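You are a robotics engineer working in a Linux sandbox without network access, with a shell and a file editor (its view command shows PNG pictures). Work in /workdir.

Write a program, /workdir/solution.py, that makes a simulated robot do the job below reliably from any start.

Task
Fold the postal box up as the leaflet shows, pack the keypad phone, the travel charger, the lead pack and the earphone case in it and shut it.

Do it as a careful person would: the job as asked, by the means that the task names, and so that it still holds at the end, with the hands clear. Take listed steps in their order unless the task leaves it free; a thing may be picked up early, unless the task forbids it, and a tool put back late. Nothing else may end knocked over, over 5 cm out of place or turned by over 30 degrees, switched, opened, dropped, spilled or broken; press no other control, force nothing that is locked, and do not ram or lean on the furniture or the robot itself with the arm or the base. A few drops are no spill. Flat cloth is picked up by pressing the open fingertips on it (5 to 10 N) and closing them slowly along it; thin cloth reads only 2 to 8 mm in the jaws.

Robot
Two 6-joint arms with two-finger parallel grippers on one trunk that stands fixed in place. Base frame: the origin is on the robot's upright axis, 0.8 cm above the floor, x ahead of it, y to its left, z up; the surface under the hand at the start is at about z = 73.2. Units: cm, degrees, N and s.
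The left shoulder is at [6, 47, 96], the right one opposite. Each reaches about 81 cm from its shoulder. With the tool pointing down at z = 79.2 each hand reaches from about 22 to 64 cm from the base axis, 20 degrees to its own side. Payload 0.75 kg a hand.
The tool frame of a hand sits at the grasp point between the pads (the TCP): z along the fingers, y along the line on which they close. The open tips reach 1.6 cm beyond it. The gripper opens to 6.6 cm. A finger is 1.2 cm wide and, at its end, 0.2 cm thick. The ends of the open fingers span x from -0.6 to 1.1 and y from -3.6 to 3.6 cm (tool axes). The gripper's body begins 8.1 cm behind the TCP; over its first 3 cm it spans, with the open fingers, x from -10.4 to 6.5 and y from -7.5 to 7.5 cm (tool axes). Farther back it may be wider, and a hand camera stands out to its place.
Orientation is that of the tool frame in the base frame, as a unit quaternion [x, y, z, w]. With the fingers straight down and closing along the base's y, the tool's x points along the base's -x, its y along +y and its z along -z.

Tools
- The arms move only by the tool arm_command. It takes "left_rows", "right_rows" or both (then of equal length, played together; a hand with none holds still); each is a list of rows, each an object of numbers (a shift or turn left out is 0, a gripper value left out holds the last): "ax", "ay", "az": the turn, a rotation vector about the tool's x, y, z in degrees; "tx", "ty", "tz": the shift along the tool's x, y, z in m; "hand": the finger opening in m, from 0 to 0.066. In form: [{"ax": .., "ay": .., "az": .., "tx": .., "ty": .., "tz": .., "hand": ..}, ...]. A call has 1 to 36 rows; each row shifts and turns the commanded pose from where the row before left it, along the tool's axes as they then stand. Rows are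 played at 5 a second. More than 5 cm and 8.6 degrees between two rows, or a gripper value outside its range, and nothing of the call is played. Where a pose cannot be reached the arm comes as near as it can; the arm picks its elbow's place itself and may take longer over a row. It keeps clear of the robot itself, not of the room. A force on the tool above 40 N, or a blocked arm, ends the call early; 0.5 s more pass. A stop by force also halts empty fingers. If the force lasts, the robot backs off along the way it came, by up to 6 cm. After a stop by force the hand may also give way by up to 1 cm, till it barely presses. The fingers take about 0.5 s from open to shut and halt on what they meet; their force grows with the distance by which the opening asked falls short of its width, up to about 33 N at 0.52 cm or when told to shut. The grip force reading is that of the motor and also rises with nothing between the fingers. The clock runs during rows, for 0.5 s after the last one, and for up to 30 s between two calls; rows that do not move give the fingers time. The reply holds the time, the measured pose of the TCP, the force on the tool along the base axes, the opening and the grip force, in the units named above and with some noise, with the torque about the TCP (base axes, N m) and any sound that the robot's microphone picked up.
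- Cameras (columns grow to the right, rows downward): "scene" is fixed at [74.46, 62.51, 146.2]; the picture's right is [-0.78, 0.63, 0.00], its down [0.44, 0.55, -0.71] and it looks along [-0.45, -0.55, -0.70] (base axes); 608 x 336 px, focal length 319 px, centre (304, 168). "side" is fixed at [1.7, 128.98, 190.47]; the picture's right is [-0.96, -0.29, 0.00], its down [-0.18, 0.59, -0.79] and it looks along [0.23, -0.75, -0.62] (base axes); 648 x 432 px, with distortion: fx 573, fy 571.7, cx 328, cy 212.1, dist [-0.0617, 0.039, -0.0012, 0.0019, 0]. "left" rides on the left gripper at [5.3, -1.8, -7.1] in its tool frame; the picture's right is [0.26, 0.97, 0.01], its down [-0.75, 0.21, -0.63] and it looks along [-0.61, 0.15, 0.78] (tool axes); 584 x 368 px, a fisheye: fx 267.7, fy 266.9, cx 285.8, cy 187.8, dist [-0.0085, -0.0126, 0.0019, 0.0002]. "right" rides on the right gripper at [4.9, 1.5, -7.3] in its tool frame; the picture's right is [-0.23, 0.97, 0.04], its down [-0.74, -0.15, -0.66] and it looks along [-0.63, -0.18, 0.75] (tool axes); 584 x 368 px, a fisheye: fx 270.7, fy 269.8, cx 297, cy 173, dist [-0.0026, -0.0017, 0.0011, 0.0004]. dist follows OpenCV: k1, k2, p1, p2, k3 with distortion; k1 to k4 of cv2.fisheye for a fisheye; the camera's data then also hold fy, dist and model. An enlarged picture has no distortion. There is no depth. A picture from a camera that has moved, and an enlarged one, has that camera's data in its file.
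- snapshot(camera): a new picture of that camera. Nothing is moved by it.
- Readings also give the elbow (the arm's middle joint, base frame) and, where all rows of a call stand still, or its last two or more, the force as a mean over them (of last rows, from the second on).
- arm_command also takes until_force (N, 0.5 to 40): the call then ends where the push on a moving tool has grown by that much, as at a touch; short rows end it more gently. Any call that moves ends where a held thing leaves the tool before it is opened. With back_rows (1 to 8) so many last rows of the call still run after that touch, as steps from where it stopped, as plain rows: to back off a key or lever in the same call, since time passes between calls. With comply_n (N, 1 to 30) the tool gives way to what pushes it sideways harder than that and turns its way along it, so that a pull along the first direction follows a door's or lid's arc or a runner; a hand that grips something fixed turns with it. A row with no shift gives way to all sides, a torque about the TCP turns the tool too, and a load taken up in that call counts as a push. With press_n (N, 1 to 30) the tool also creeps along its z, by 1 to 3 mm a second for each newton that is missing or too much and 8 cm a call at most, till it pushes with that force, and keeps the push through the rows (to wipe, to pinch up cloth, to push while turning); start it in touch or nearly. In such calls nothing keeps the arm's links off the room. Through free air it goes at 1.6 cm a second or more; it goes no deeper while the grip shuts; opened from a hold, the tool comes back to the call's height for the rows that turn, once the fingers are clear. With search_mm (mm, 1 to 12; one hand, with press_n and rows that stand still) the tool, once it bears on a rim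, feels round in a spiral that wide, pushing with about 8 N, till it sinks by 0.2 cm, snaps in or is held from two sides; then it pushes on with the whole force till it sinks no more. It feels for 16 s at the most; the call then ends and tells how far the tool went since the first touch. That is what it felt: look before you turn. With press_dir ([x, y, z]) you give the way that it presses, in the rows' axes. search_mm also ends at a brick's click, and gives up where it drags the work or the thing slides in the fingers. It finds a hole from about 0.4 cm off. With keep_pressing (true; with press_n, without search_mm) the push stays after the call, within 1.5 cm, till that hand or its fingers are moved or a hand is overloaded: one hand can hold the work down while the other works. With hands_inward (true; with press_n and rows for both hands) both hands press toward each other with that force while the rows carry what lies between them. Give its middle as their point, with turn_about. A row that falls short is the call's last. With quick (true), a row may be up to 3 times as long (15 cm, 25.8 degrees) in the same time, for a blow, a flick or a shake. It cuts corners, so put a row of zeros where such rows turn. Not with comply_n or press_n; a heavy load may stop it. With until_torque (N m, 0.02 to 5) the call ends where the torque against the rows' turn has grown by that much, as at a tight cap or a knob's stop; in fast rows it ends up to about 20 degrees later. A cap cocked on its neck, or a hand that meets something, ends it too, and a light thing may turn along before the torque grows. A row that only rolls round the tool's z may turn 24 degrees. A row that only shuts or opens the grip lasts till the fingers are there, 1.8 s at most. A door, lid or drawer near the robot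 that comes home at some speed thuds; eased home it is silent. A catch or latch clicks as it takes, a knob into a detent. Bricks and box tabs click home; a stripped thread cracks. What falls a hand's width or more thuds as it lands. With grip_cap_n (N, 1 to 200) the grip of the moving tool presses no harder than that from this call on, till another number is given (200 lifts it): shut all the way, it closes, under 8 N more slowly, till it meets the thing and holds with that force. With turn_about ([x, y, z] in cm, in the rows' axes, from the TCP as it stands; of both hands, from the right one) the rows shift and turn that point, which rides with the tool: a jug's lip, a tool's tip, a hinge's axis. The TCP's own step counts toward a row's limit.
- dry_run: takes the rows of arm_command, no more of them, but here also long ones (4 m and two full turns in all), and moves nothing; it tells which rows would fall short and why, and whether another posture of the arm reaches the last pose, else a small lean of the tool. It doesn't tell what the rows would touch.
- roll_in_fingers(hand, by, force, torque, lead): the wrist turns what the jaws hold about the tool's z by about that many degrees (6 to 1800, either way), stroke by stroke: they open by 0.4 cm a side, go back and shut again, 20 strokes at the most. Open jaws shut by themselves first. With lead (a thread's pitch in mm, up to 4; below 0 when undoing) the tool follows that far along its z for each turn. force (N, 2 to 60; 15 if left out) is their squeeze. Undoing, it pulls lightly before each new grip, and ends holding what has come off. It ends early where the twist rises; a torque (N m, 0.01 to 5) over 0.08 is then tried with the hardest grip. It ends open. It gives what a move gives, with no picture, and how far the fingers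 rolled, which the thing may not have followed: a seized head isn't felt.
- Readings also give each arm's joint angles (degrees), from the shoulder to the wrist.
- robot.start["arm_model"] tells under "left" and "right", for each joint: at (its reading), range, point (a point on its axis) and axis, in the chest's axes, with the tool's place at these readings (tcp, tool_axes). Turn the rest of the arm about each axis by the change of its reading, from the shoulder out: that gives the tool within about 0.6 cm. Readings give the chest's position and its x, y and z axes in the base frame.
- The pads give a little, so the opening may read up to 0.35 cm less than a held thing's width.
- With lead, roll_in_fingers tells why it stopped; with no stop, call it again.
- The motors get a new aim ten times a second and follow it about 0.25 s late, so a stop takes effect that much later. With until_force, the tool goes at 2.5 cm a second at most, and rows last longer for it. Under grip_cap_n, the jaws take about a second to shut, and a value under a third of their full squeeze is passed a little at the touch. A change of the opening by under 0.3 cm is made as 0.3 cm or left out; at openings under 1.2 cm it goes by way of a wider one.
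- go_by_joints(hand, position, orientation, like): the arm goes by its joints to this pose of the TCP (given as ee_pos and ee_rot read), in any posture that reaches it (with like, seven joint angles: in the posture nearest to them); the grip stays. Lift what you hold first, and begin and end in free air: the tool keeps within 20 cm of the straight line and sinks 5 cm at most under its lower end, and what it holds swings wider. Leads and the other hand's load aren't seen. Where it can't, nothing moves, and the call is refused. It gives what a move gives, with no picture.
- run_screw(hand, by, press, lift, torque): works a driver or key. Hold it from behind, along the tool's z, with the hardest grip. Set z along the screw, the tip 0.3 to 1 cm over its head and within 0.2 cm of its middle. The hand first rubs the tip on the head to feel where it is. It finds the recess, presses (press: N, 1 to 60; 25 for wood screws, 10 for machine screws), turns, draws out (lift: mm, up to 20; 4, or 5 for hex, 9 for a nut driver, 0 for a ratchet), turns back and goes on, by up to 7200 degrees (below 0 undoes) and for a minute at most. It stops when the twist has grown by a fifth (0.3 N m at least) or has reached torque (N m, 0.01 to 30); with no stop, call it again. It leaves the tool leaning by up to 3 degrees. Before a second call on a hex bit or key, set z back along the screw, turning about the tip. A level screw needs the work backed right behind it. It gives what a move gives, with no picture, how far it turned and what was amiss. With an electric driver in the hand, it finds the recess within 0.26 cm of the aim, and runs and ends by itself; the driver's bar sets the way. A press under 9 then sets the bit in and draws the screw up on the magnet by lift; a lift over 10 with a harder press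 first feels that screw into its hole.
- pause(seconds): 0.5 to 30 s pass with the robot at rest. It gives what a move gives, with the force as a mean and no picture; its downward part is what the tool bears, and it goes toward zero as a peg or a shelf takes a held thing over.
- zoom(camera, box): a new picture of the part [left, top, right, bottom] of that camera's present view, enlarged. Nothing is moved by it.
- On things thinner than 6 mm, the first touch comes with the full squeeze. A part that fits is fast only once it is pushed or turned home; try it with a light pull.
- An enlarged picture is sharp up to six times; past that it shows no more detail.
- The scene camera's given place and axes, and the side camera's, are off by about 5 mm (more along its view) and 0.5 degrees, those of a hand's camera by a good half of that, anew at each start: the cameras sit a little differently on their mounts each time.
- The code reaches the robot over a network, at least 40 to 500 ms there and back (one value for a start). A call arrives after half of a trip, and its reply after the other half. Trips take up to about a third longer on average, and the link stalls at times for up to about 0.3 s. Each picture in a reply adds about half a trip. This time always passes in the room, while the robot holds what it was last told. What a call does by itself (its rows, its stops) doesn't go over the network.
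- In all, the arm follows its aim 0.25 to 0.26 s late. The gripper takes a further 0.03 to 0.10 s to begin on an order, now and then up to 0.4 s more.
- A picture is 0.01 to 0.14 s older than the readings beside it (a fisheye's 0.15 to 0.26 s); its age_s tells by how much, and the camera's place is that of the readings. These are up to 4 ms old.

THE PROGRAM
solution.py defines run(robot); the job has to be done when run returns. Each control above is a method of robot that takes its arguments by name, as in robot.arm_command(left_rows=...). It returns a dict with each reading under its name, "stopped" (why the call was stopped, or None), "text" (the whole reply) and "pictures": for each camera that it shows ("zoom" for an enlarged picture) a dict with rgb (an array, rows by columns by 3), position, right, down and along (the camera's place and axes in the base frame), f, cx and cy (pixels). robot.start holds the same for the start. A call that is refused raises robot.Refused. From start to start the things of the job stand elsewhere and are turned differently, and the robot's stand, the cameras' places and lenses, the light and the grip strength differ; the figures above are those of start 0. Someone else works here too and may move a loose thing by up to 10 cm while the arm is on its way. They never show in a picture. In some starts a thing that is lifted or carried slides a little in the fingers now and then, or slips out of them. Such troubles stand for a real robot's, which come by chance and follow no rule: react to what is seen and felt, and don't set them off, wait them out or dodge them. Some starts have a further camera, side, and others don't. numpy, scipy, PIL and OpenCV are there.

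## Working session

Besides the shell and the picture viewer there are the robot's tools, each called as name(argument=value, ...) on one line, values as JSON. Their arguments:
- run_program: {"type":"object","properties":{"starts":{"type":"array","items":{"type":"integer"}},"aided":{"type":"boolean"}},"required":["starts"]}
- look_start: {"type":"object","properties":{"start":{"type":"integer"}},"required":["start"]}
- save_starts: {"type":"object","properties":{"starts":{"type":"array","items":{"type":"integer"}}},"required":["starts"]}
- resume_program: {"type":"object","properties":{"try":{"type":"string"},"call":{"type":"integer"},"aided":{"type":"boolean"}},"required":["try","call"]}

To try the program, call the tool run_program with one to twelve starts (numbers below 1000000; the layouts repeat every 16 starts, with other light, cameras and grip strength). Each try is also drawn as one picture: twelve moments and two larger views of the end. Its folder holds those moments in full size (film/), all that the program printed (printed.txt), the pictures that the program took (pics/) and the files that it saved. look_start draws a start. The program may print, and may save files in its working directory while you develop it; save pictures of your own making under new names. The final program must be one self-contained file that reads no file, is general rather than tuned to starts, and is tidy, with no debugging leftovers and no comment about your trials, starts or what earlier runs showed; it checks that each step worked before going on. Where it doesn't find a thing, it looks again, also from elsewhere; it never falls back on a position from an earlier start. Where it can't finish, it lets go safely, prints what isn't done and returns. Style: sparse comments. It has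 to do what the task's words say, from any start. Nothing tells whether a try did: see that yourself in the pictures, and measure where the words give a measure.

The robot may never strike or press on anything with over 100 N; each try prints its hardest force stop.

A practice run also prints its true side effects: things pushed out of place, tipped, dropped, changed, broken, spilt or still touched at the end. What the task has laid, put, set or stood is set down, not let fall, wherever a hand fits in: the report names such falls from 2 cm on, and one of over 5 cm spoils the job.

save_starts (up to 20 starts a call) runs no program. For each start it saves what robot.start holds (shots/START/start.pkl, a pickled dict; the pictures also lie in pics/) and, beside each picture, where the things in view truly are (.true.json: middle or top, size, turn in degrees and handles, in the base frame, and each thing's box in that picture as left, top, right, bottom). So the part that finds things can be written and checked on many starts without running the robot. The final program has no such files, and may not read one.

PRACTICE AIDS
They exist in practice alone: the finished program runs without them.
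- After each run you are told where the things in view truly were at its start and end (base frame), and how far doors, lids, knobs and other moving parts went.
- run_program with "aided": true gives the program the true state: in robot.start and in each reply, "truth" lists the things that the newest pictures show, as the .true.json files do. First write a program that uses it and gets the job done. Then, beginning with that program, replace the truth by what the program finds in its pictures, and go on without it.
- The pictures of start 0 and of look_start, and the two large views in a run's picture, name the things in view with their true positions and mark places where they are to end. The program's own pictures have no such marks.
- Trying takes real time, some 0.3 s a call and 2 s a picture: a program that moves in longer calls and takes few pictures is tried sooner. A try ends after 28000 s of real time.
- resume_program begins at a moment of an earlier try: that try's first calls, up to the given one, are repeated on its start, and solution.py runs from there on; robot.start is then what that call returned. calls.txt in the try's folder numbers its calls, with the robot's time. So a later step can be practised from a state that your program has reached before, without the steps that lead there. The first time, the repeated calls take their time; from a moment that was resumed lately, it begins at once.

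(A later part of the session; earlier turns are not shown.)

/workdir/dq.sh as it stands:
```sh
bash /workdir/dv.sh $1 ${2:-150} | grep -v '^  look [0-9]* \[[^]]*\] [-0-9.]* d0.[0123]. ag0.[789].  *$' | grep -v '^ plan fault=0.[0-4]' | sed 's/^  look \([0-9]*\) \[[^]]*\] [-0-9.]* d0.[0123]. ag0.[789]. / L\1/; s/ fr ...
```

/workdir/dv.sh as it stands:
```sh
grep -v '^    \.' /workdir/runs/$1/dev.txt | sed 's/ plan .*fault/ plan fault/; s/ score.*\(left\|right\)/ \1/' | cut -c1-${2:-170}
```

run_program(starts=[39,32,34], aided=true)

```text
start 39: the program ran to its end; ended at 1630 s after 841 calls; force stops 2, the hardest at 40 N; side effects: post box inner is still touched; picture: runs/081_start39/film.png
truly, at the start (base frame, cm): postal box middle [40.8, -4.3, 74.8], turned 177.0 degrees; keypad phone middle [38.4, 22.9, 75.4], turned -122.0 degrees; postal box inside top [40.8, -4.5, 74.9], turned 177.0 degrees; travel charger middle [61.0, 7.6, 75.7], turned 135.0 degrees; lead pack middle [33.0, -45.4, 75.6], turned -12.0 degrees; earphone case middle [49.0, -43.4, 75.6], turned 149.0 degrees; postal box right front ear middle [27.8, 7.7, 74.8], turned to -0.0 degrees (shut 90.0, open 0.0); postal box front wall middle [41.4, 6.8, 74.8], turned to -0.0 degrees (shut 90.0, open 0.0); postal box wall top middle [41.6, 9.6, 74.8], turned to -0.0 degrees (shut 90.0, open 0.0); postal box inner wall middle [41.7, 12.3, 74.8], turned to -0.0 degrees (shut 90.0, open 0.0); postal box lid middle [39.5, -26.0, 74.8], turned to 0.0 degrees (shut 90.0, open 0.0); postal box lid flap middle [39.0, -36.2, 74.8], turned to 0.0 degrees (shut 90.0, open 0.0); postal box right lid wing middle [26.9, -25.6, 74.8], turned to 0.0 degrees (shut 90.0, open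 0.0); postal box right side middle [27.2, -3.6, 74.8], turned to 0.0 degrees (shut 90.0, open 0.0); postal box back wall middle [40.2, -15.4, 74.8], turned to -0.0 degrees (shut 90.0, open 0.0); postal box right back ear middle [26.6, -14.6, 74.8], turned to 0.0 degrees (shut 90.0, open 0.0)
truly, at the end (base frame, cm): postal box middle [42.2, -2.8, 74.8], turned 177.0 degrees; keypad phone middle [38.4, 22.9, 75.4], turned -122.0 degrees; postal box inside top [42.2, -3.0, 74.9], turned 177.0 degrees; travel charger middle [61.0, 7.6, 75.7], turned 135.0 degrees; lead pack middle [32.4, -53.5, 75.6], turned -11.0 degrees; earphone case middle [50.0, -46.8, 75.6], turned 150.0 degrees; postal box inner wall middle [42.9, 8.6, 81.8], turned to 33.9 degrees (shut 90.0, open 0.0); postal box wall top middle [42.9, 8.8, 79.1], turned to 8.8 degrees (shut 90.0, open 0.0); postal box front wall middle [42.8, 7.3, 76.8], turned to 55.1 degrees (shut 90.0, open 0.0); postal box left back ear middle [50.1, -11.7, 77.2], turned to 87.0 degrees (shut 90.0, open 0.0); postal box right front ear middle [34.5, 6.1, 77.2], turned to 87.4 degrees (shut 90.0, open 0.0); postal box back wall middle [41.6, -13.9, 74.8], turned to -0.0 degrees (shut 90.0, open 0.0); postal box left side middle [53.3, -3.5, 77.2], turned to 90.7 degrees (shut 90.0, open 0.0); postal box right back ear middle [33.3, -10.8, 77.2], turned to 86.8 degrees (shut 90.0, open 0.0); postal box left front ear middle [50.9, 5.1, 77.2], turned to 88.0 degrees (shut 90.0, open 0.0); postal box right side middle [31.1, -2.1, 77.2], turned to 89.3 degrees (shut 90.0, open 0.0)
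truly, parts that move: postal box right front ear turns from 90 (shut) to 0 (open) degrees: -0 at the start, -78.1 to 168.1 on the way, 87.4 at the end; postal box front wall turns from 90 (shut) to 0 (open) degrees: -0 at the start, -0 to 91.4 on the way, 55.1 at the end; postal box wall top turns from 90 (shut) to 0 (open) degrees: -0 at the start, -0 to 23.5 on the way, 8.8 at the end; postal box inner wall turns from 90 (shut) to 0 (open) degrees: -0 at the start, -0 to 138 on the way, 33.9 at the end; postal box lid turns from 90 (shut) to 0 (open) degrees: 0 at the start, 0 to 0 on the way, -0 at the end; postal box lid flap turns from 90 (shut) to 0 (open) degrees: 0 at the start, 0 to 0.4 on the way, 0.4 at the end; postal box right lid wing turns from 90 (shut) to 0 (open) degrees: 0 at the start, 0 to 0.3 on the way, 0.3 at the end; postal box right side turns from 90 (shut) to 0 (open) degrees: 0 at the start, 0 to 161 on the way, 89.3 at the end
Traceback (most recent call last):
  File "solution.py", line 2041, in go
    getattr(s,s.step)();print('DONE',s.step,s.robot.n,'t=%.0f'%s.reply['clock'],' '.join('%s=%.0f'%kv for kv in s.box.angles.items() if kv[1]))
    ~~~~~~~~~~~~~~~~~^^
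  File "solution.py", line 1919, in roll_front_wall
    raise Failed('the front wall does not lock')
<run_path>.Failed: the front wall does not lock

start 32: the program ran to its end; ended at 1027 s after 730 calls; force stops 2, the hardest at 40 N; side effects: none; picture: runs/081_start32/film.png
truly, at the start (base frame, cm): postal box middle [42.2, -13.6, 73.3], turned -3.0 degrees; keypad phone middle [62.6, 30.7, 74.0], turned 178.0 degrees; postal box inside top [42.3, -13.4, 73.5], turned -3.0 degrees; travel charger middle [32.8, 31.3, 74.2], turned -72.0 degrees; lead pack middle [48.9, -38.0, 74.2], turned -176.0 degrees; earphone case middle [39.4, -38.6, 74.2], turned 81.0 degrees; postal box wall top middle [41.5, -27.5, 73.3], turned to -0.0 degrees (shut 90.0, open 0.0); postal box inner wall middle [41.3, -30.2, 73.3], turned to -0.0 degrees (shut 90.0, open 0.0); postal box front wall middle [41.6, -24.7, 73.3], turned to -0.0 degrees (shut 90.0, open 0.0); postal box left lid wing middle [30.9, 9.1, 73.3], turned to 0.0 degrees (shut 90.0, open 0.0); postal box lid middle [43.5, 8.1, 73.3], turned to 0.0 degrees (shut 90.0, open 0.0); postal box left back ear middle [29.3, -1.8, 73.3], turned to 0.0 degrees (shut 90.0, open 0.0); postal box right front ear middle [55.2, -25.6, 73.3], turned to -0.0 degrees (shut 90.0, open 0.0); postal box lid flap middle [44.1, 18.2, 73.3], turned to 0.0 degrees (shut 90.0, open 0.0); postal box left front ear middle [28.0, -24.1, 73.3], turned to -0.0 degrees (shut 90.0, open 0.0); postal box back wall middle [42.9, -2.5, 73.3], turned to -0.0 degrees (shut 90.0, open 0.0)
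truly, at the end (base frame, cm): postal box middle [42.1, 9.5, 73.3], turned -8.0 degrees; keypad phone middle [64.1, 46.7, 74.0], turned -178.0 degrees; postal box inside top [42.1, 9.7, 73.5], turned -8.0 degrees; travel charger middle [28.9, 37.1, 74.2], turned -81.0 degrees; lead pack middle [48.9, -38.0, 74.2], turned -176.0 degrees; earphone case middle [39.4, -38.6, 74.2], turned 81.0 degrees; postal box left front ear middle [32.6, 2.2, 76.0], turned to 85.4 degrees (shut 90.0, open 0.0); postal box front wall middle [40.5, -1.5, 73.3], turned to 0.0 degrees (shut 90.0, open 0.0); postal box left side middle [30.9, 11.1, 75.8], turned to 86.2 degrees (shut 90.0, open 0.0); postal box wall top middle [40.1, -4.3, 73.5], turned to 25.1 degrees (shut 90.0, open 0.0); postal box inner wall middle [39.8, -6.4, 75.1], turned to 12.8 degrees (shut 90.0, open 0.0); postal box right front ear middle [49.0, 0.0, 75.8], turned to 87.7 degrees (shut 90.0, open 0.0); postal box left back ear middle [34.8, 18.9, 75.9], turned to 89.9 degrees (shut 90.0, open 0.0); postal box right side middle [53.1, 7.9, 75.8], turned to 90.3 degrees (shut 90.0, open 0.0); postal box back wall middle [43.6, 20.5, 73.3], turned to -0.0 degrees (shut 90.0, open 0.0); postal box right back ear middle [51.6, 16.7, 75.8], turned to 87.6 degrees (shut 90.0, open 0.0)
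truly, parts that move: postal box wall top turns from 90 (shut) to 0 (open) degrees: -0 at the start, -0 to 54.2 on the way, 25.1 at the end; postal box inner wall turns from 90 (shut) to 0 (open) degrees: -0 at the start, -0 to 29.1 on the way, 12.8 at the end; postal box front wall turns from 90 (shut) to 0 (open) degrees: -0 at the start, -0 to 1.1 on the way, 0 at the end; postal box left lid wing turns from 90 (shut) to 0 (open) degrees: 0 at the start, 0 to 0 on the way, 0 at the end; postal box lid turns from 90 (shut) to 0 (open) degrees: 0 at the start, 0 to 0.2 on the way, 0 at the end; postal box left back ear turns from 90 (shut) to 0 (open) degrees: 0 at the start, -77.7 to 169.1 on the way, 89.9 at the end; postal box right front ear turns from 90 (shut) to 0 (open) degrees: -0 at the start, -78.9 to 172 on the way, 87.7 at the end; postal box lid flap turns from 90 (shut) to 0 (open) degrees: 0 at the start, 0 to 0 on the way, 0 at the end
Traceback (most recent call last):
  File "solution.py", line 1914, in roll_front_wall
    self.fold(['rim'], 62, self.sweep, lambda name, tries: Hem(self.box, ON_BASE, 152 + 2 * tries))
    ~~~~~~~~~^^^^^^^^^^^^^^^^^^^^^^^^^^^^^^^^^^^^^^^^^^^^^^^^^^^^^^^^^^^^^^^^^^^^^^^^^^^^^^^^^^^^^^
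  File "solution.py", line 1902, in fold
    raise Failed(f'the {name} does not stay folded')
<run_path>.Failed: the rim does not stay folded

start 34: the program ran to its end; ended at 1301 s after 902 calls; force stops 2, the hardest at 40 N; side effects: none; picture: runs/081_start34/film.png
truly, at the start (base frame, cm): postal box middle [38.7, -1.3, 74.0], turned 140.0 degrees; keypad phone middle [38.5, 40.2, 74.7], turned -29.0 degrees; postal box inside top [38.6, -1.5, 74.1], turned 140.0 degrees; travel charger middle [25.7, 26.3, 74.9], turned -51.0 degrees; lead pack middle [52.4, -27.7, 74.8], turned -64.0 degrees; earphone case middle [60.1, -41.7, 74.9], turned 87.0 degrees; postal box right front ear middle [35.5, 16.0, 74.0], turned to -0.0 degrees (shut 90.0, open 0.0); postal box left back ear middle [42.0, -18.5, 74.0], turned to 0.0 degrees (shut 90.0, open 0.0); postal box right side middle [28.3, 7.4, 74.0], turned to 0.0 degrees (shut 90.0, open 0.0); postal box left lid wing middle [34.2, -26.3, 74.0], turned to 0.0 degrees (shut 90.0, open 0.0); postal box back wall middle [31.5, -9.8, 74.0], turned to -0.0 degrees (shut 90.0, open 0.0); postal box lid middle [24.7, -18.0, 74.0], turned to -0.0 degrees (shut 90.0, open 0.0); postal box front wall middle [45.9, 7.2, 74.0], turned to -0.0 degrees (shut 90.0, open 0.0); postal box wall top middle [47.7, 9.3, 74.0], turned to -0.0 degrees (shut 90.0, open 0.0); postal box left side middle [49.1, -10.1, 74.0], turned to 0.0 degrees (shut 90.0, open 0.0); postal box inner wall middle [49.4, 11.4, 74.0], turned to -0.0 degrees (shut 90.0, open 0.0)
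truly, at the end (base frame, cm): postal box middle [37.7, -6.8, 74.0], turned 176.0 degrees; keypad phone middle [38.5, 40.2, 74.7], turned -29.0 degrees; postal box inside top [37.7, -6.9, 74.1], turned 176.0 degrees; travel charger middle [25.7, 26.3, 74.9], turned -51.0 degrees; lead pack middle [53.7, -40.6, 74.8], turned -31.0 degrees; earphone case middle [60.1, -41.7, 74.9], turned 87.0 degrees; postal box inner wall middle [38.5, 4.3, 80.9], turned to 40.5 degrees (shut 90.0, open 0.0); postal box wall top middle [38.5, 4.9, 78.3], turned to 11.8 degrees (shut 90.0, open 0.0); postal box front wall middle [38.4, 3.3, 76.0], turned to 54.4 degrees (shut 90.0, open 0.0); postal box left back ear middle [45.6, -15.7, 76.5], turned to 87.9 degrees (shut 90.0, open 0.0); postal box back wall middle [37.0, -17.9, 74.0], turned to 0.0 degrees (shut 90.0, open 0.0); postal box right front ear middle [30.0, 2.3, 76.6], turned to 85.8 degrees (shut 90.0, open 0.0); postal box right back ear middle [28.6, -14.8, 76.6], turned to 84.0 degrees (shut 90.0, open 0.0); postal box left front ear middle [46.6, 1.1, 76.5], turned to 86.7 degrees (shut 90.0, open 0.0); postal box left side middle [48.9, -7.5, 76.5], turned to 88.8 degrees (shut 90.0, open 0.0); postal box right side middle [26.5, -6.0, 76.5], turned to 87.5 degrees (shut 90.0, open 0.0)
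truly, parts that move: postal box right front ear turns from 90 (shut) to 0 (open) degrees: -0 at the start, -78.9 to 166.6 on the way, 85.8 at the end; postal box left back ear turns from 90 (shut) to 0 (open) degrees: 0 at the start, -78.9 to 166 on the way, 87.9 at the end; postal box right side turns from 90 (shut) to 0 (open) degrees: 0 at the start, 0 to 161.2 on the way, 87.5 at the end; postal box left lid wing turns from 90 (shut) to 0 (open) degrees: 0 at the start, 0 to 0 on the way, 0 at the end; postal box back wall turns from 90 (shut) to 0 (open) degrees: -0 at the start, -0.1 to 8.7 on the way, 0 at the end; postal box lid turns from 90 (shut) to 0 (open) degrees: -0 at the start, -0 to 0.1 on the way, -0 at the end; postal box front wall turns from 90 (shut) to 0 (open) degrees: -0 at the start, -0.1 to 102.1 on the way, 54.4 at the end; postal box wall top turns from 90 (shut) to 0 (open) degrees: -0 at the start, -0 to 31.8 on the way, 11.8 at the end
Traceback (most recent call last):
  File "solution.py", line 2041, in go
    getattr(s,s.step)();print('DONE',s.step,s.robot.n,'t=%.0f'%s.reply['clock'],' '.join('%s=%.0f'%kv for kv in s.box.angles.items() if kv[1]))
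    ~~~~~~~~~~~~~~~~~^^
  File "solution.py", line 1919, in roll_front_wall
    raise Failed('the front wall does not lock')
<run_path>.Failed: the front wall does not lock
```

```bash
cd /workdir; ls; wc -l src/*.py; bash dq.sh 081_start39 200 | tail -60
```

```text
boxposes.json
dq.sh
dv.sh
ed.py
ev.py
fake.py
fsum.py
geo.py
lg.py
lib.py
mk.sh
mont.py
nt.sh
old
pics
runs
shots
solution.py
src
start0
   205 src/a_base.py
    53 src/b_kin.py
   122 src/c_box.py
    28 src/c_item.py
   133 src/d_arm.py
   182 src/e_rig.py
   113 src/f_sight.py
   293 src/g_moves.py
    62 src/h_plan.py
   125 src/h_watch.py
   196 src/h_x_survey.py
   143 src/h_y_handle.py
   218 src/i_fold.py
    83 src/j_job.py
    21 src/x_dev.py
    70 src/x_job.py
  2047 total

survey 64 [-0.18 -0.23 -0.07]
DONE survey 64 t=143 
CK 64 Sweep side- 171 t=143
 place [40.6 -4.5] 177.0 -> [ 38.3 -10. ] 170.0 fault 0.3
 item 70 lead pack calls 2 err [-0.1 0.2] 0 [0.2 0.3] box [ 5.5 41.6] tilt 0
 transfer 70 lead pack [ 32.6 -45.7] -> [ 31.9 -53.9] dx=-0.7 dy=-8.1 yaw=0.4 f=0.0 right
 item 90 earphone case calls 2 err [-0.1 0.1] 0 [-0.2 -0.2] box [-10.4 38.7] tilt 0
 transfer 90 earphone case [ 48.6 -43.8] -> [ 49.6 -47.3] dx=1.0 dy=-3.5 yaw=0.3 f=0.0 right L157 side-=9/9 L180 side-=92/93
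CK 180 Sweep side+ 171 t=368
 place [38.9 -9.3] 173.0 -> [ 45.2 -12.7] 153.0 fault 0.1 L222 side+=3/3 L233 side+=34/35 L255 side+=91/92
DONE raise_sides 255 t=492 side+=91 front ear+=-42 back ear+=-39 side-=92 front ear-=-43 back ear-=-40
CK 255 Tuck back ear- 169 t=492 L281 back ear-=87/88 side-=82/83
CK 281 Tuck back ear+ 169 t=545 L306 back ear+=87/88 side+=82/83
CK 306 Tuck front ear+ 169 t=597
 place [ 45.4 -13.1] 152.0 -> [40.5 -8.2] 171.0 fault 0.0 L329 front ear+=-42/-30! L340 front ear+=-42/-30! L354 front ear+=89/88 side+=83/84
CK 354 Tuck front ear- 169 t=687
 place [40.7 -8.5] 172.0 -> [41.7 -4.8] -174.0 fault 0.0 L403 front ear-=86/86 side-=79/79
CK 403 Sweep side+ 97 t=779 L431 side+=91/92
CK 431 Sweep side- 97 t=831 L457 side-=92/92
DONE turn_in_ears 457 t=872 side+=91 front ear+=89 back ear+=87 side-=92 front ear-=86 back ear-=87
CK 457 Hem front 85 t=872
 place [41.5 -5. ] -175.0 -> [ 40.4 -14.5] -154.0 fault 0.9
 plan fault=0.7 left L470 front ear+=89/62! side+=91/82! L481UNSURE rim=2/0 front=-1/0 front ear+=89/65! side+=91/82! L485 rim=3/0 front=-2/0 front ear+=89/65! side+=91/82! L496 rim=1/0 front=-1/0 front ear+=89/64! side+=91/82! L507 rim=1/0 front=-0/0 front ear+=89/64! side+=91/82! L518 rim=0/0 front=-0/0 front ear+=89/64! side+=91/82! L529 rim=0/0 front=-0/0 front ear+=89/65! side+=91/82!
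trying again: the front does not come up L536 rim=1/0 front=-1/0 front ear+=89/68! side+=91/82!
CK 536 Hem front 85 t=1021
 place [38.2 -6.2] 165.0 -> [ 38.8 -18.5] -172.0 fault 0.8
 plan fault=0.8 left
trying again: stopped in row 4 (right hand): the force on the tool passed its limit at 40 N L546 rim=2/0 front=-0/0 front ear+=89/68! side+=91/82!
CK 546 Hem front 85 t=1048
 place [40. -3.7] 164.0 -> [40.3 -6.9] 168.0 fault 0.7
 plan fault=0.9 left L558 front ear-=86/75! front ear+=89/68! side+=91/82! L569 rim=1/0 front=-1/0 front ear-=86/73! front ear+=89/68! side+=91/82! L578 rim=1/0 front=-1/0 front ear-=86/68! front ear+=89/68! side+=91/82! L589 rim=24/5! front=-1/-0 inner=0/19! front ear-=86/68! front ear+=89/69! side+=91/82! L608 rim=36/8! front=-1/0 front ear-=86/67! inner=0/29! front ear+=89/69! side+=91/82!
CK 608 Hem front 158 t=1161 L619 inner=0/29! rim=36/8! front ear+=89/69! side+=91/82! front ear-=86/67! L638 rim=82/9! front=-5/1! front ear+=89/80! inner=0/71! side+=91/82! front ear-=86/80!
CK 638 Roll front 89 t=1213
 look 650 [41.7 -6.1] 176.0 d0.52 ag0.81 inner=0/71! front ear+=89/80! rim=82/9! front=-5/1! side+=91/82! L661 front=20/22 inner=6/71! rim=82/9! front ear+=89/81! side+=91/82! side-=92/85!
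 look 695 [42.8 -7.3] 174.0 d0.18 ag0.69 front=76/62! inner=107/65! rim=84/8! side+=89/74!
CK 695 Roll front 89 t=1316
 place [42.8 -7.3] 174.0 -> [43.6 4.1] 175.0 fault 0.1
 look 704 [42.4 -7.9] 176.0 d0.18 ag0.69 side+=89/74! inner=107/70! rim=84/9! front=76/52! L716 inner=107/70! L728 inner=107/70! rim=84/9! front=76/51! front ear-=90/86!
trying again: stopped in row 2 (left hand): the force on the tool passed its limit at 40 N L744 front=53/52 inner=-15/72! rim=84/9!
CK 744 Roll front 89 t=1400 L757 inner=-15/72! rim=84/9! L789UNSURE front=82/53! inner=62/41! rim=84/8!
 look 791 [42.6 0.1] 175.0 d0.13 ag0.68 UNSURE front=87/48! inner=57/41! rim=84/8!
 look 794 [42.6 0.4] 175.0 d0.33 ag0.69 front=53/48! inner=52/41! rim=84/8!
CK 794 Roll front 89 t=1529
 look 806 [42.6 0.2] 175.0 d0.12 ag0.63 inner=52/41! rim=84/8! front=53/48! L841 front=94/55! inner=111/34! rim=84/9!
Traceback (most recent call last):
 File "solution.py", line 2045, in run
 try: main(robot)
 ~~~~^^^^^^^
 File "solution.py", line 2048, in main
 def main(robot): Dev(robot).go()
 ~~~~~~~~~~~~~^^
 File "solution.py", line 2041, in go
 getattr(s,s.step)();print('DONE',s.step,s.robot.n,'t=%.0f'%s.reply['clock'],' '.join('%s=%.0f'%kv for kv in s.box.angles.items() if kv[1]))
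 ~~~~~~~~~~~~~~~~~^^
 File "solution.py", line 1919, in roll_front_wall
 raise Failed('the front wall does not lock')
<run_path>.Failed: the front wall does not lock
```

```bash
cd /workdir; cat src/g_moves.py
```

```text
# One moment of a move, in the box's frame: the working hand, the creases as bent then, the push that it takes.
Stage = namedtuple('Stage', 'pose opening bent push point way lift held', defaults=(None, np.zeros(3), None, np.zeros(3), np.eye(4), ()))
Loose = namedtuple('Loose', 'names low high')
CREASE_STIFFNESS = 0.009
SPIN = (0, 180)
LOCKED = {'front': 89.5, 'rim': 84, 'inner': 95, 'front ear+': 90, 'front ear-': 90, 'side+': 89, 'side-': 89}


def hand(frame, pitch, spin=0):
    """The tool with its fingertips about a frame's origin, closing along its y and tilted about that line."""
    return frame @ shift(z=0.5 * abs(sin(pitch))) @ turn(Y, pitch) @ pose(DOWN) @ turn(Z, spin) @ shift(-0.28, 0, -TIP_Z)


def set_after(bend):
    return 0.6 * max(bend - 15, 0)


def bend_for(set_angle):
    return 15 + set_angle / 0.6


def spring(box, name, angle):
    return CREASE_STIFFNESS * WIDTH[name] * max(angle - max(box.angles[name], set_after(angle)), 0)


class Press:
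    """Shut fingers that hold a flat panel on the table."""

    def __init__(self, xs, ys, force=30):
        self.ranges = dict(hold_x=xs, hold_y=ys, hold_turn=(-270, 0, 270), hold_lean=(-35, 0, 35), hold_pitch=(-40, 0, 40))
        self.force = force

    @staticmethod
    def pose(p):
        return hand(shift(p.hold_x, p.hold_y, HALF) @ turn(Z, p.hold_turn) @ turn(X, p.hold_lean), p.hold_pitch)


class Move:
    """A way of working: what the other hand holds, what it takes up, and the creases that it leaves in doubt."""

    hold = item = None
    loose = ()

    @property
    def choices(self):
        return {**self.ranges, **(self.hold.ranges if self.hold else {})}


class Sweep(Move):
    """A fingertip takes a flat panel up by its cut edge, gets under it and carries it round its crease."""

    def __init__(self, box, name, hold, to, top=38, thrust=None):
        self.box, self.name, self.hold, self.to, self.top = box, name, hold, to, top
        self.thrust = thrust or 2.2 * WIDTH[name] / LENGTH[name]
        self.last, self.first_lean, self.upright, self.narrow = name, -4, 110, 3.0
        ears = [ear for ear in PANELS if PANELS[ear][0] == name and box.angles[ear] < 20]
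        self.dragging = 5 * len(ears) * name.startswith('side')
        self.loose = [Loose([name], 0, 112)] + [Loose(ears, -49, 0)] * bool(ears)
        self.ranges = dict(along=(-3.2, 0, 3.2), pitch=(-35, 0, 35), lean=(-36, -30, -24), last_lean=(-25, -8, -2), spin=SPIN)

    def bent(self, angle):
        return {self.name: angle}

    def edge(self, bent=None):
        """The cut edge in the crease's frame, and the slope of the panel that it belongs to."""
        T = inv(self.box.crease(self.name)) @ self.box.crease(self.last, bent)
        T = T @ turn(X, {**self.box.angles, **(bent or {})}[self.last])
        return apply(T, (0, LENGTH[self.last], -HALF)), (np.degrees(np.arctan2(T[2, 1], T[1, 1])) + 45) % 360 - 45

    def stage(self, p, bent, lean, thrust=0, lift=0, depth=0, opening=WIDE, inner=False):
        """The edge lies on a finger, depth from its tip; on a panel steeper than the finger, the tip pushes."""
        crease, (edge, angle) = self.box.crease(self.name), self.edge(bent)
        slope, panel = np.maximum(angle, (114 if inner else 84) + lean), crease[:3, :3] @ rot(X, angle)
        tip = edge + vec(p.along, -depth * cos(slope), -depth * sin(slope))
        tip[..., 2] = np.maximum(tip[..., 2], -HALF - 0.17 * sin(lean))
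        frame = crease @ pose(p=tip) @ turn(X, lean) @ shift(y=opening / 2 if inner else -opening / 2)
        return Stage(hand(frame, p.pitch, p.spin), opening, bent, panel @ (0, -thrust, lift), apply(crease, tip), panel[:, 2])

    def flat(self):
        return self.edge()[0][2] < 0.4

    def beside(self, p):
        stage = self.stage(p, {}, self.first_lean) if self.flat() else self.swung(p, self.edge()[1])
        return Stage(pose(p=0.7 * self.box.crease(self.name)[:3, 1] + 0.4 * Z) @ stage.pose, stage.opening)

    def lifted(self, p, angle, thrust):
        return self.stage(p, self.bent(angle), p.lean + 0.7 * max(angle - 30, 0), thrust, min(angle / 12, 1) * 0.55 * self.thrust, 0.1)

    def swung(self, p, angle):
        edge, rest = self.edge()
        depth = np.interp(angle, (rest + 25, rest + 55), (min(edge[2] + HALF, 1.2), 1.2)) + np.interp(angle, (70, 110), (0, 0.5))
        bent, lean = self.bent(angle), p.lean + (p.last_lean - p.lean) * min(angle / self.upright, 1)
        lift = spring(self.box, self.last, bent[self.last]) / (LENGTH[self.last] - np.interp(angle, (60, 80), (0, depth)))
        lift += np.interp(angle, (125, 160), (0, self.dragging))
        return self.stage(p, bent, lean, np.interp(angle, (15, 45), (0.25 * self.thrust, 0)), lift, depth,
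                          np.interp(angle, (90, 130), (WIDE, self.narrow)))

    def stroke(self, p):
        rest = self.edge()[1]
        return [self.swung(p, angle) for angle in np.r_[rest, np.linspace(rest, self.to, int((self.to - rest) / 5) + 2)]]

    def stages(self, p):
        return [self.beside(p)] + [self.stage(p, {}, p.lean, self.thrust)] * int(self.flat()) + [
            self.swung(p, angle) for angle in np.linspace(self.edge()[1], self.to, 4)[1:]]


class Hem(Sweep):
    """The inner wall is pushed over while the front wall stays down, held till the crease between them has yielded."""

    CREASES = ('front', 'rim', 'inner')
    PATH = np.array([(9, 9, 8), (12, 14, 11), (10, 25, 12), (8, 45, 13), (4, 85, 12), (0, 160, 10)])

    def __init__(self, box, hold, to):
        self.free = box.angles['rim'] > 22
        super().__init__(box, 'front', hold if self.free else Press((-9.5, 0, 9.5), (-10.8, -10.3, -9.9), 22), to if self.free else 85, 50, 8)
        self.last, self.upright = 'inner', 70
        self.loose = [Loose(['rim'], 0, 105), Loose(['front'], 0, 42)]
        self.ranges.update(last_lean=(-3, 2, 6) if self.free else (-25, -10, -2), along=(-5, 0, 5))

    def bent(self, angle):
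        """The three creases' shares of the inner wall's slope."""
        rest = [self.box.angles[name] for name in self.CREASES]
        path = np.maximum([rest, *self.PATH * (self.free, 1, 1)], rest)
        return {name: np.interp(angle, path.sum(1), column) for name, column in zip(self.CREASES, path.T)}


class Roll(Sweep):
    """One finger raises the front wall and backs it while the other turns the inner wall down inside."""

    # The inner fingertip's distance from the wall and its height, the lean, two creases, the push inward and down.
    PATH = [(3.1, 6.1, -35, 70, 0, 5, 0), (3.1, 5.0, -24, 88, 3, 4.5, 3), (3.1, 3.8, -8, 92, 25, 2.5, 6),
            (3.1, 1.9, 8, 92, 55, 0.5, 5), (3.0, 0.15, 16, 92, 58, 0, 4), (0.84, 0.55, 14, 72, 108, -2, 0),
            (0.84, 0.25, 26, 84, 96, 0, 5)]

    def __init__(self, box, hold):
        super().__init__(box, 'front', hold, 89, thrust=7.0)
        self.first_lean, self.upright, self.narrow = -26, 85, WIDE
        self.loose = [Loose(['front'], 0, 98), Loose(['inner'], -14, 105)]
        self.ranges.update(lean=(-40, -34, -28), last_lean=(-42, -37, -34))

    def rolled(self, p, t):
        inside, height, lean, rim, inner, inward, down = (np.interp(t, range(len(self.PATH)), row) for row in zip(*self.PATH))
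        crease, tip = self.box.crease('front'), vec(p.along, -inside, height)
        opening = max((inside + 0.2) / cos(lean), (inside + 0.2) * cos(lean) + (5 - height) * sin(lean - 6))
        return Stage(hand(crease @ pose(p=tip) @ turn(X, lean) @ shift(y=opening / 2), p.pitch, p.spin), opening,
                     {'front': 90, 'rim': rim, 'inner': inner}, crease[:3, :3] @ (0, -inward, -down), apply(crease, tip),
                     -Z if t <= 4 else -crease[:3, 1])

    def stroke(self, p):
        return super().stroke(p) + [self.stage(p, self.bent(self.to), p.last_lean, 0, 4, 1.2, opening) for opening in (5.9, 5.2, 4.5)]

    def stages(self, p):
        return super().stages(p) + [self.rolled(p, 4)]


class Lid(Sweep):
    """The lid raises the back wall, and then comes over the tray."""

    def __init__(self, box, hold, to):
        super().__init__(box, 'back', hold, to, 48, 3.5)
        self.last, self.first_lean = 'lid', -38
        self.loose = [Loose(['back'], 0, 98), Loose(['lid'], -7, 98)]
        self.ranges.update(lean=(-50, -44, -38), last_lean=(-48, -40, -20))

    def bent(self, angle):
        lid = max(angle - 90, self.box.angles['lid'])
        return {'back': angle - lid, 'lid': lid}

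    def swung(self, p, angle):
        lean = p.lean + (p.last_lean - p.lean) * np.interp(angle, (90, 180), (0, 1))
        depth = min(np.interp(angle, (60, 135, 160), (2.2, 4, 7)), 1.2 * self.edge(self.bent(angle))[0][2])
        return self.stage(p, self.bent(angle), lean, 0, 0.8, depth)


class Guide:
    """Shut fingers that come in from the front."""

    ranges = dict(hold_way=(-45, 0, 45), hold_turn=(-270, 0, 270), hold_lean=(38, 45, 52))
    force = 3

    @staticmethod
    def pose(p, y=-9.3, z=3.2):
        return shift(0, y, z) @ turn(Z, p.hold_way) @ turn(X, p.hold_lean) @ hand(turn(Z, p.hold_turn), 0)


class Shut(Lid):
    """One finger brings the lid over while the other comes to back the box, so that the flap can be pushed in."""

    ENTRY = 155

    def __init__(self, box):
        super().__init__(box, Guide, 172)
        self.ranges = dict(along=(-0.3, 0, 0.3), pitch=(-35, 0, 35), lean=(-66, -60, -54), spin=SPIN)

    def swung(self, p, angle):
        reach, lid = np.interp(angle, (75, 125), (12.3, 5.85)), max(angle, self.ENTRY) - 90
        across, down = reach * sin(lid), reach * cos(lid) + 1.4
        lean = p.lean + (-np.degrees(np.arctan2(down, across)) - p.lean) * np.interp(angle, (90, self.ENTRY), (0, 1))
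        opening = min(np.hypot(across, down), np.interp(angle, (90, 140), (0, WIDE)))
        return self.stage(p, self.bent(angle), lean, 0, 8 / reach, LENGTH['lid'] - reach, opening, True)

    def stages(self, p):
        return super().stages(p) + [self.swung(p, self.ENTRY)._replace(held=(-12, 10))]

    def on_flap(self, p, lid, flap, off=0):
        T = self.box.crease('flap', {'back': 90, 'lid': lid}) @ turn(X, flap)
        point = apply(T, (0, 2.3, -0.3 - off))
        push = T[:3, 2] * (off == 0) * (spring(self.box, 'flap', flap) + 2) / 2.3
        return Stage(Guide.pose(p, *point[1:]), 0, {'lid': lid, 'flap': flap}, push, point, T[:3, 2])

    def pressed(self, p, angle, force):
        return self.stage(p, self.bent(angle), -34, 0, force, LENGTH['lid'] - 5.85, 6.2, True)

    @staticmethod
    def on_rim(p):
        return Stage(Guide.pose(p, -8.3, 5), 0, push=-3 * Z, point=vec(0, -8.3, 5))


class Tuck(Move):
    """A fingertip leads an ear round the end of its wall, low down: pushed higher up, the wall tips and the ear digs in."""

    ranges = dict(pitch=(14, 25, 42), last_lean=(10, 22, 28), spin=SPIN)

    def __init__(self, box, name, hold, to):
        self.box, self.name, self.hold, self.to = box, name, hold, to
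        wall = PANELS[name][0]
        self.loose = [Loose([name], -49, 119), Loose([wall], box.angles[wall], box.angles[wall])]

    def stage(self, p, angle):
        _, _, way, outline = PANELS[self.name]
        out, end = np.sign(outline[0, 0]), way[1]
        along, onward = vec(-out * sin(angle), end * cos(angle), 0), -vec(out * cos(angle), end * sin(angle), 0)
        tip = vec(out * SIDE_X, end * EAR_Y, 1.6) + 4.4 * along - (0.2 + 0.45 * abs(sin(angle))) * onward
        opening, lean = np.interp(angle, (60, 130), (5.5, 2.0)), np.interp(angle, (90, 150), (0, 1)) * p.last_lean
        frame = pose(p=tip) @ turn(Z, 90) @ turn(X, -out * lean) @ shift(y=out * opening / 2)
        return Stage(hand(frame, end * p.pitch, p.spin), opening, {self.name: max(angle + 10, self.box.angles[self.name])},
                     onward * spring(self.box, self.name, angle) / 4.4, tip, onward)

    def stroke(self, p, count=16):
        return [self.stage(p, angle) for angle in np.linspace(self.box.angles[self.name] - 30, self.to, count)]

    def stages(self, p):
        return self.stroke(p, 3) + [self.stage(p, 120)]


class Carry(Move):
    """The box slides to a new place, held by a standing panel."""

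    opening = 2.5

    def __init__(self, box, handle, target):
        self.box, self.handle, self.lift = box, handle, inv(box.place) @ target
        span = WIDTH[handle] / 2 - 3.5
        self.ranges = dict(along=(-span, 0, span), pitch=(-45, 0, 45), spin=SPIN)

    def grip(self, p):
        frame = self.box.crease(self.handle) @ turn(X, self.box.angles[self.handle] - 90)
        return hand(frame @ shift(p.along, 0, LENGTH[self.handle] - 2.6), p.pitch, p.spin)

    def stages(self, p, count=4):
        lifts = [blend(np.eye(4), self.lift, t) for t in np.linspace(0, 1, count)]
        return [Stage(lift @ self.grip(p), self.opening, lift=lift) for lift in lifts]


class Drag(Carry):
    """The flat blank slides along under the fingertips of both hands."""

    opening, hold = 0, Press((-9, 0, 9), (-8, -3, 6), 7)

    def __init__(self, box, target):
        super().__init__(box, 'lid', target)
        self.ranges = dict(x=(-9, 0, 9), y=(16, 22, 28), spin=(-270, 0, 270), lean=(-35, 0, 35), pitch=(-40, 0, 40))

    def grip(self, p):
        return hand(shift(p.x, p.y, HALF) @ turn(Z, p.spin) @ turn(X, p.lean), p.pitch)


class Put(Move):
    """A thing is taken across its width and set down at a place in the box's frame."""

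    ranges = dict(along=(-0.7, 0, 0.7), pitch=(-40, 0, 40), spin=SPIN, flip=SPIN)

    def __init__(self, item, slot=None):
        self.item, self.slot = item, slot

    @staticmethod
    def grip(p):
        return hand(shift(p.along, 0, 0.4), p.pitch, p.spin)

    def stages(self, p):
        return [Stage(self.slot @ turn(Z, p.flip) @ self.grip(p), self.item.size[1])]
```

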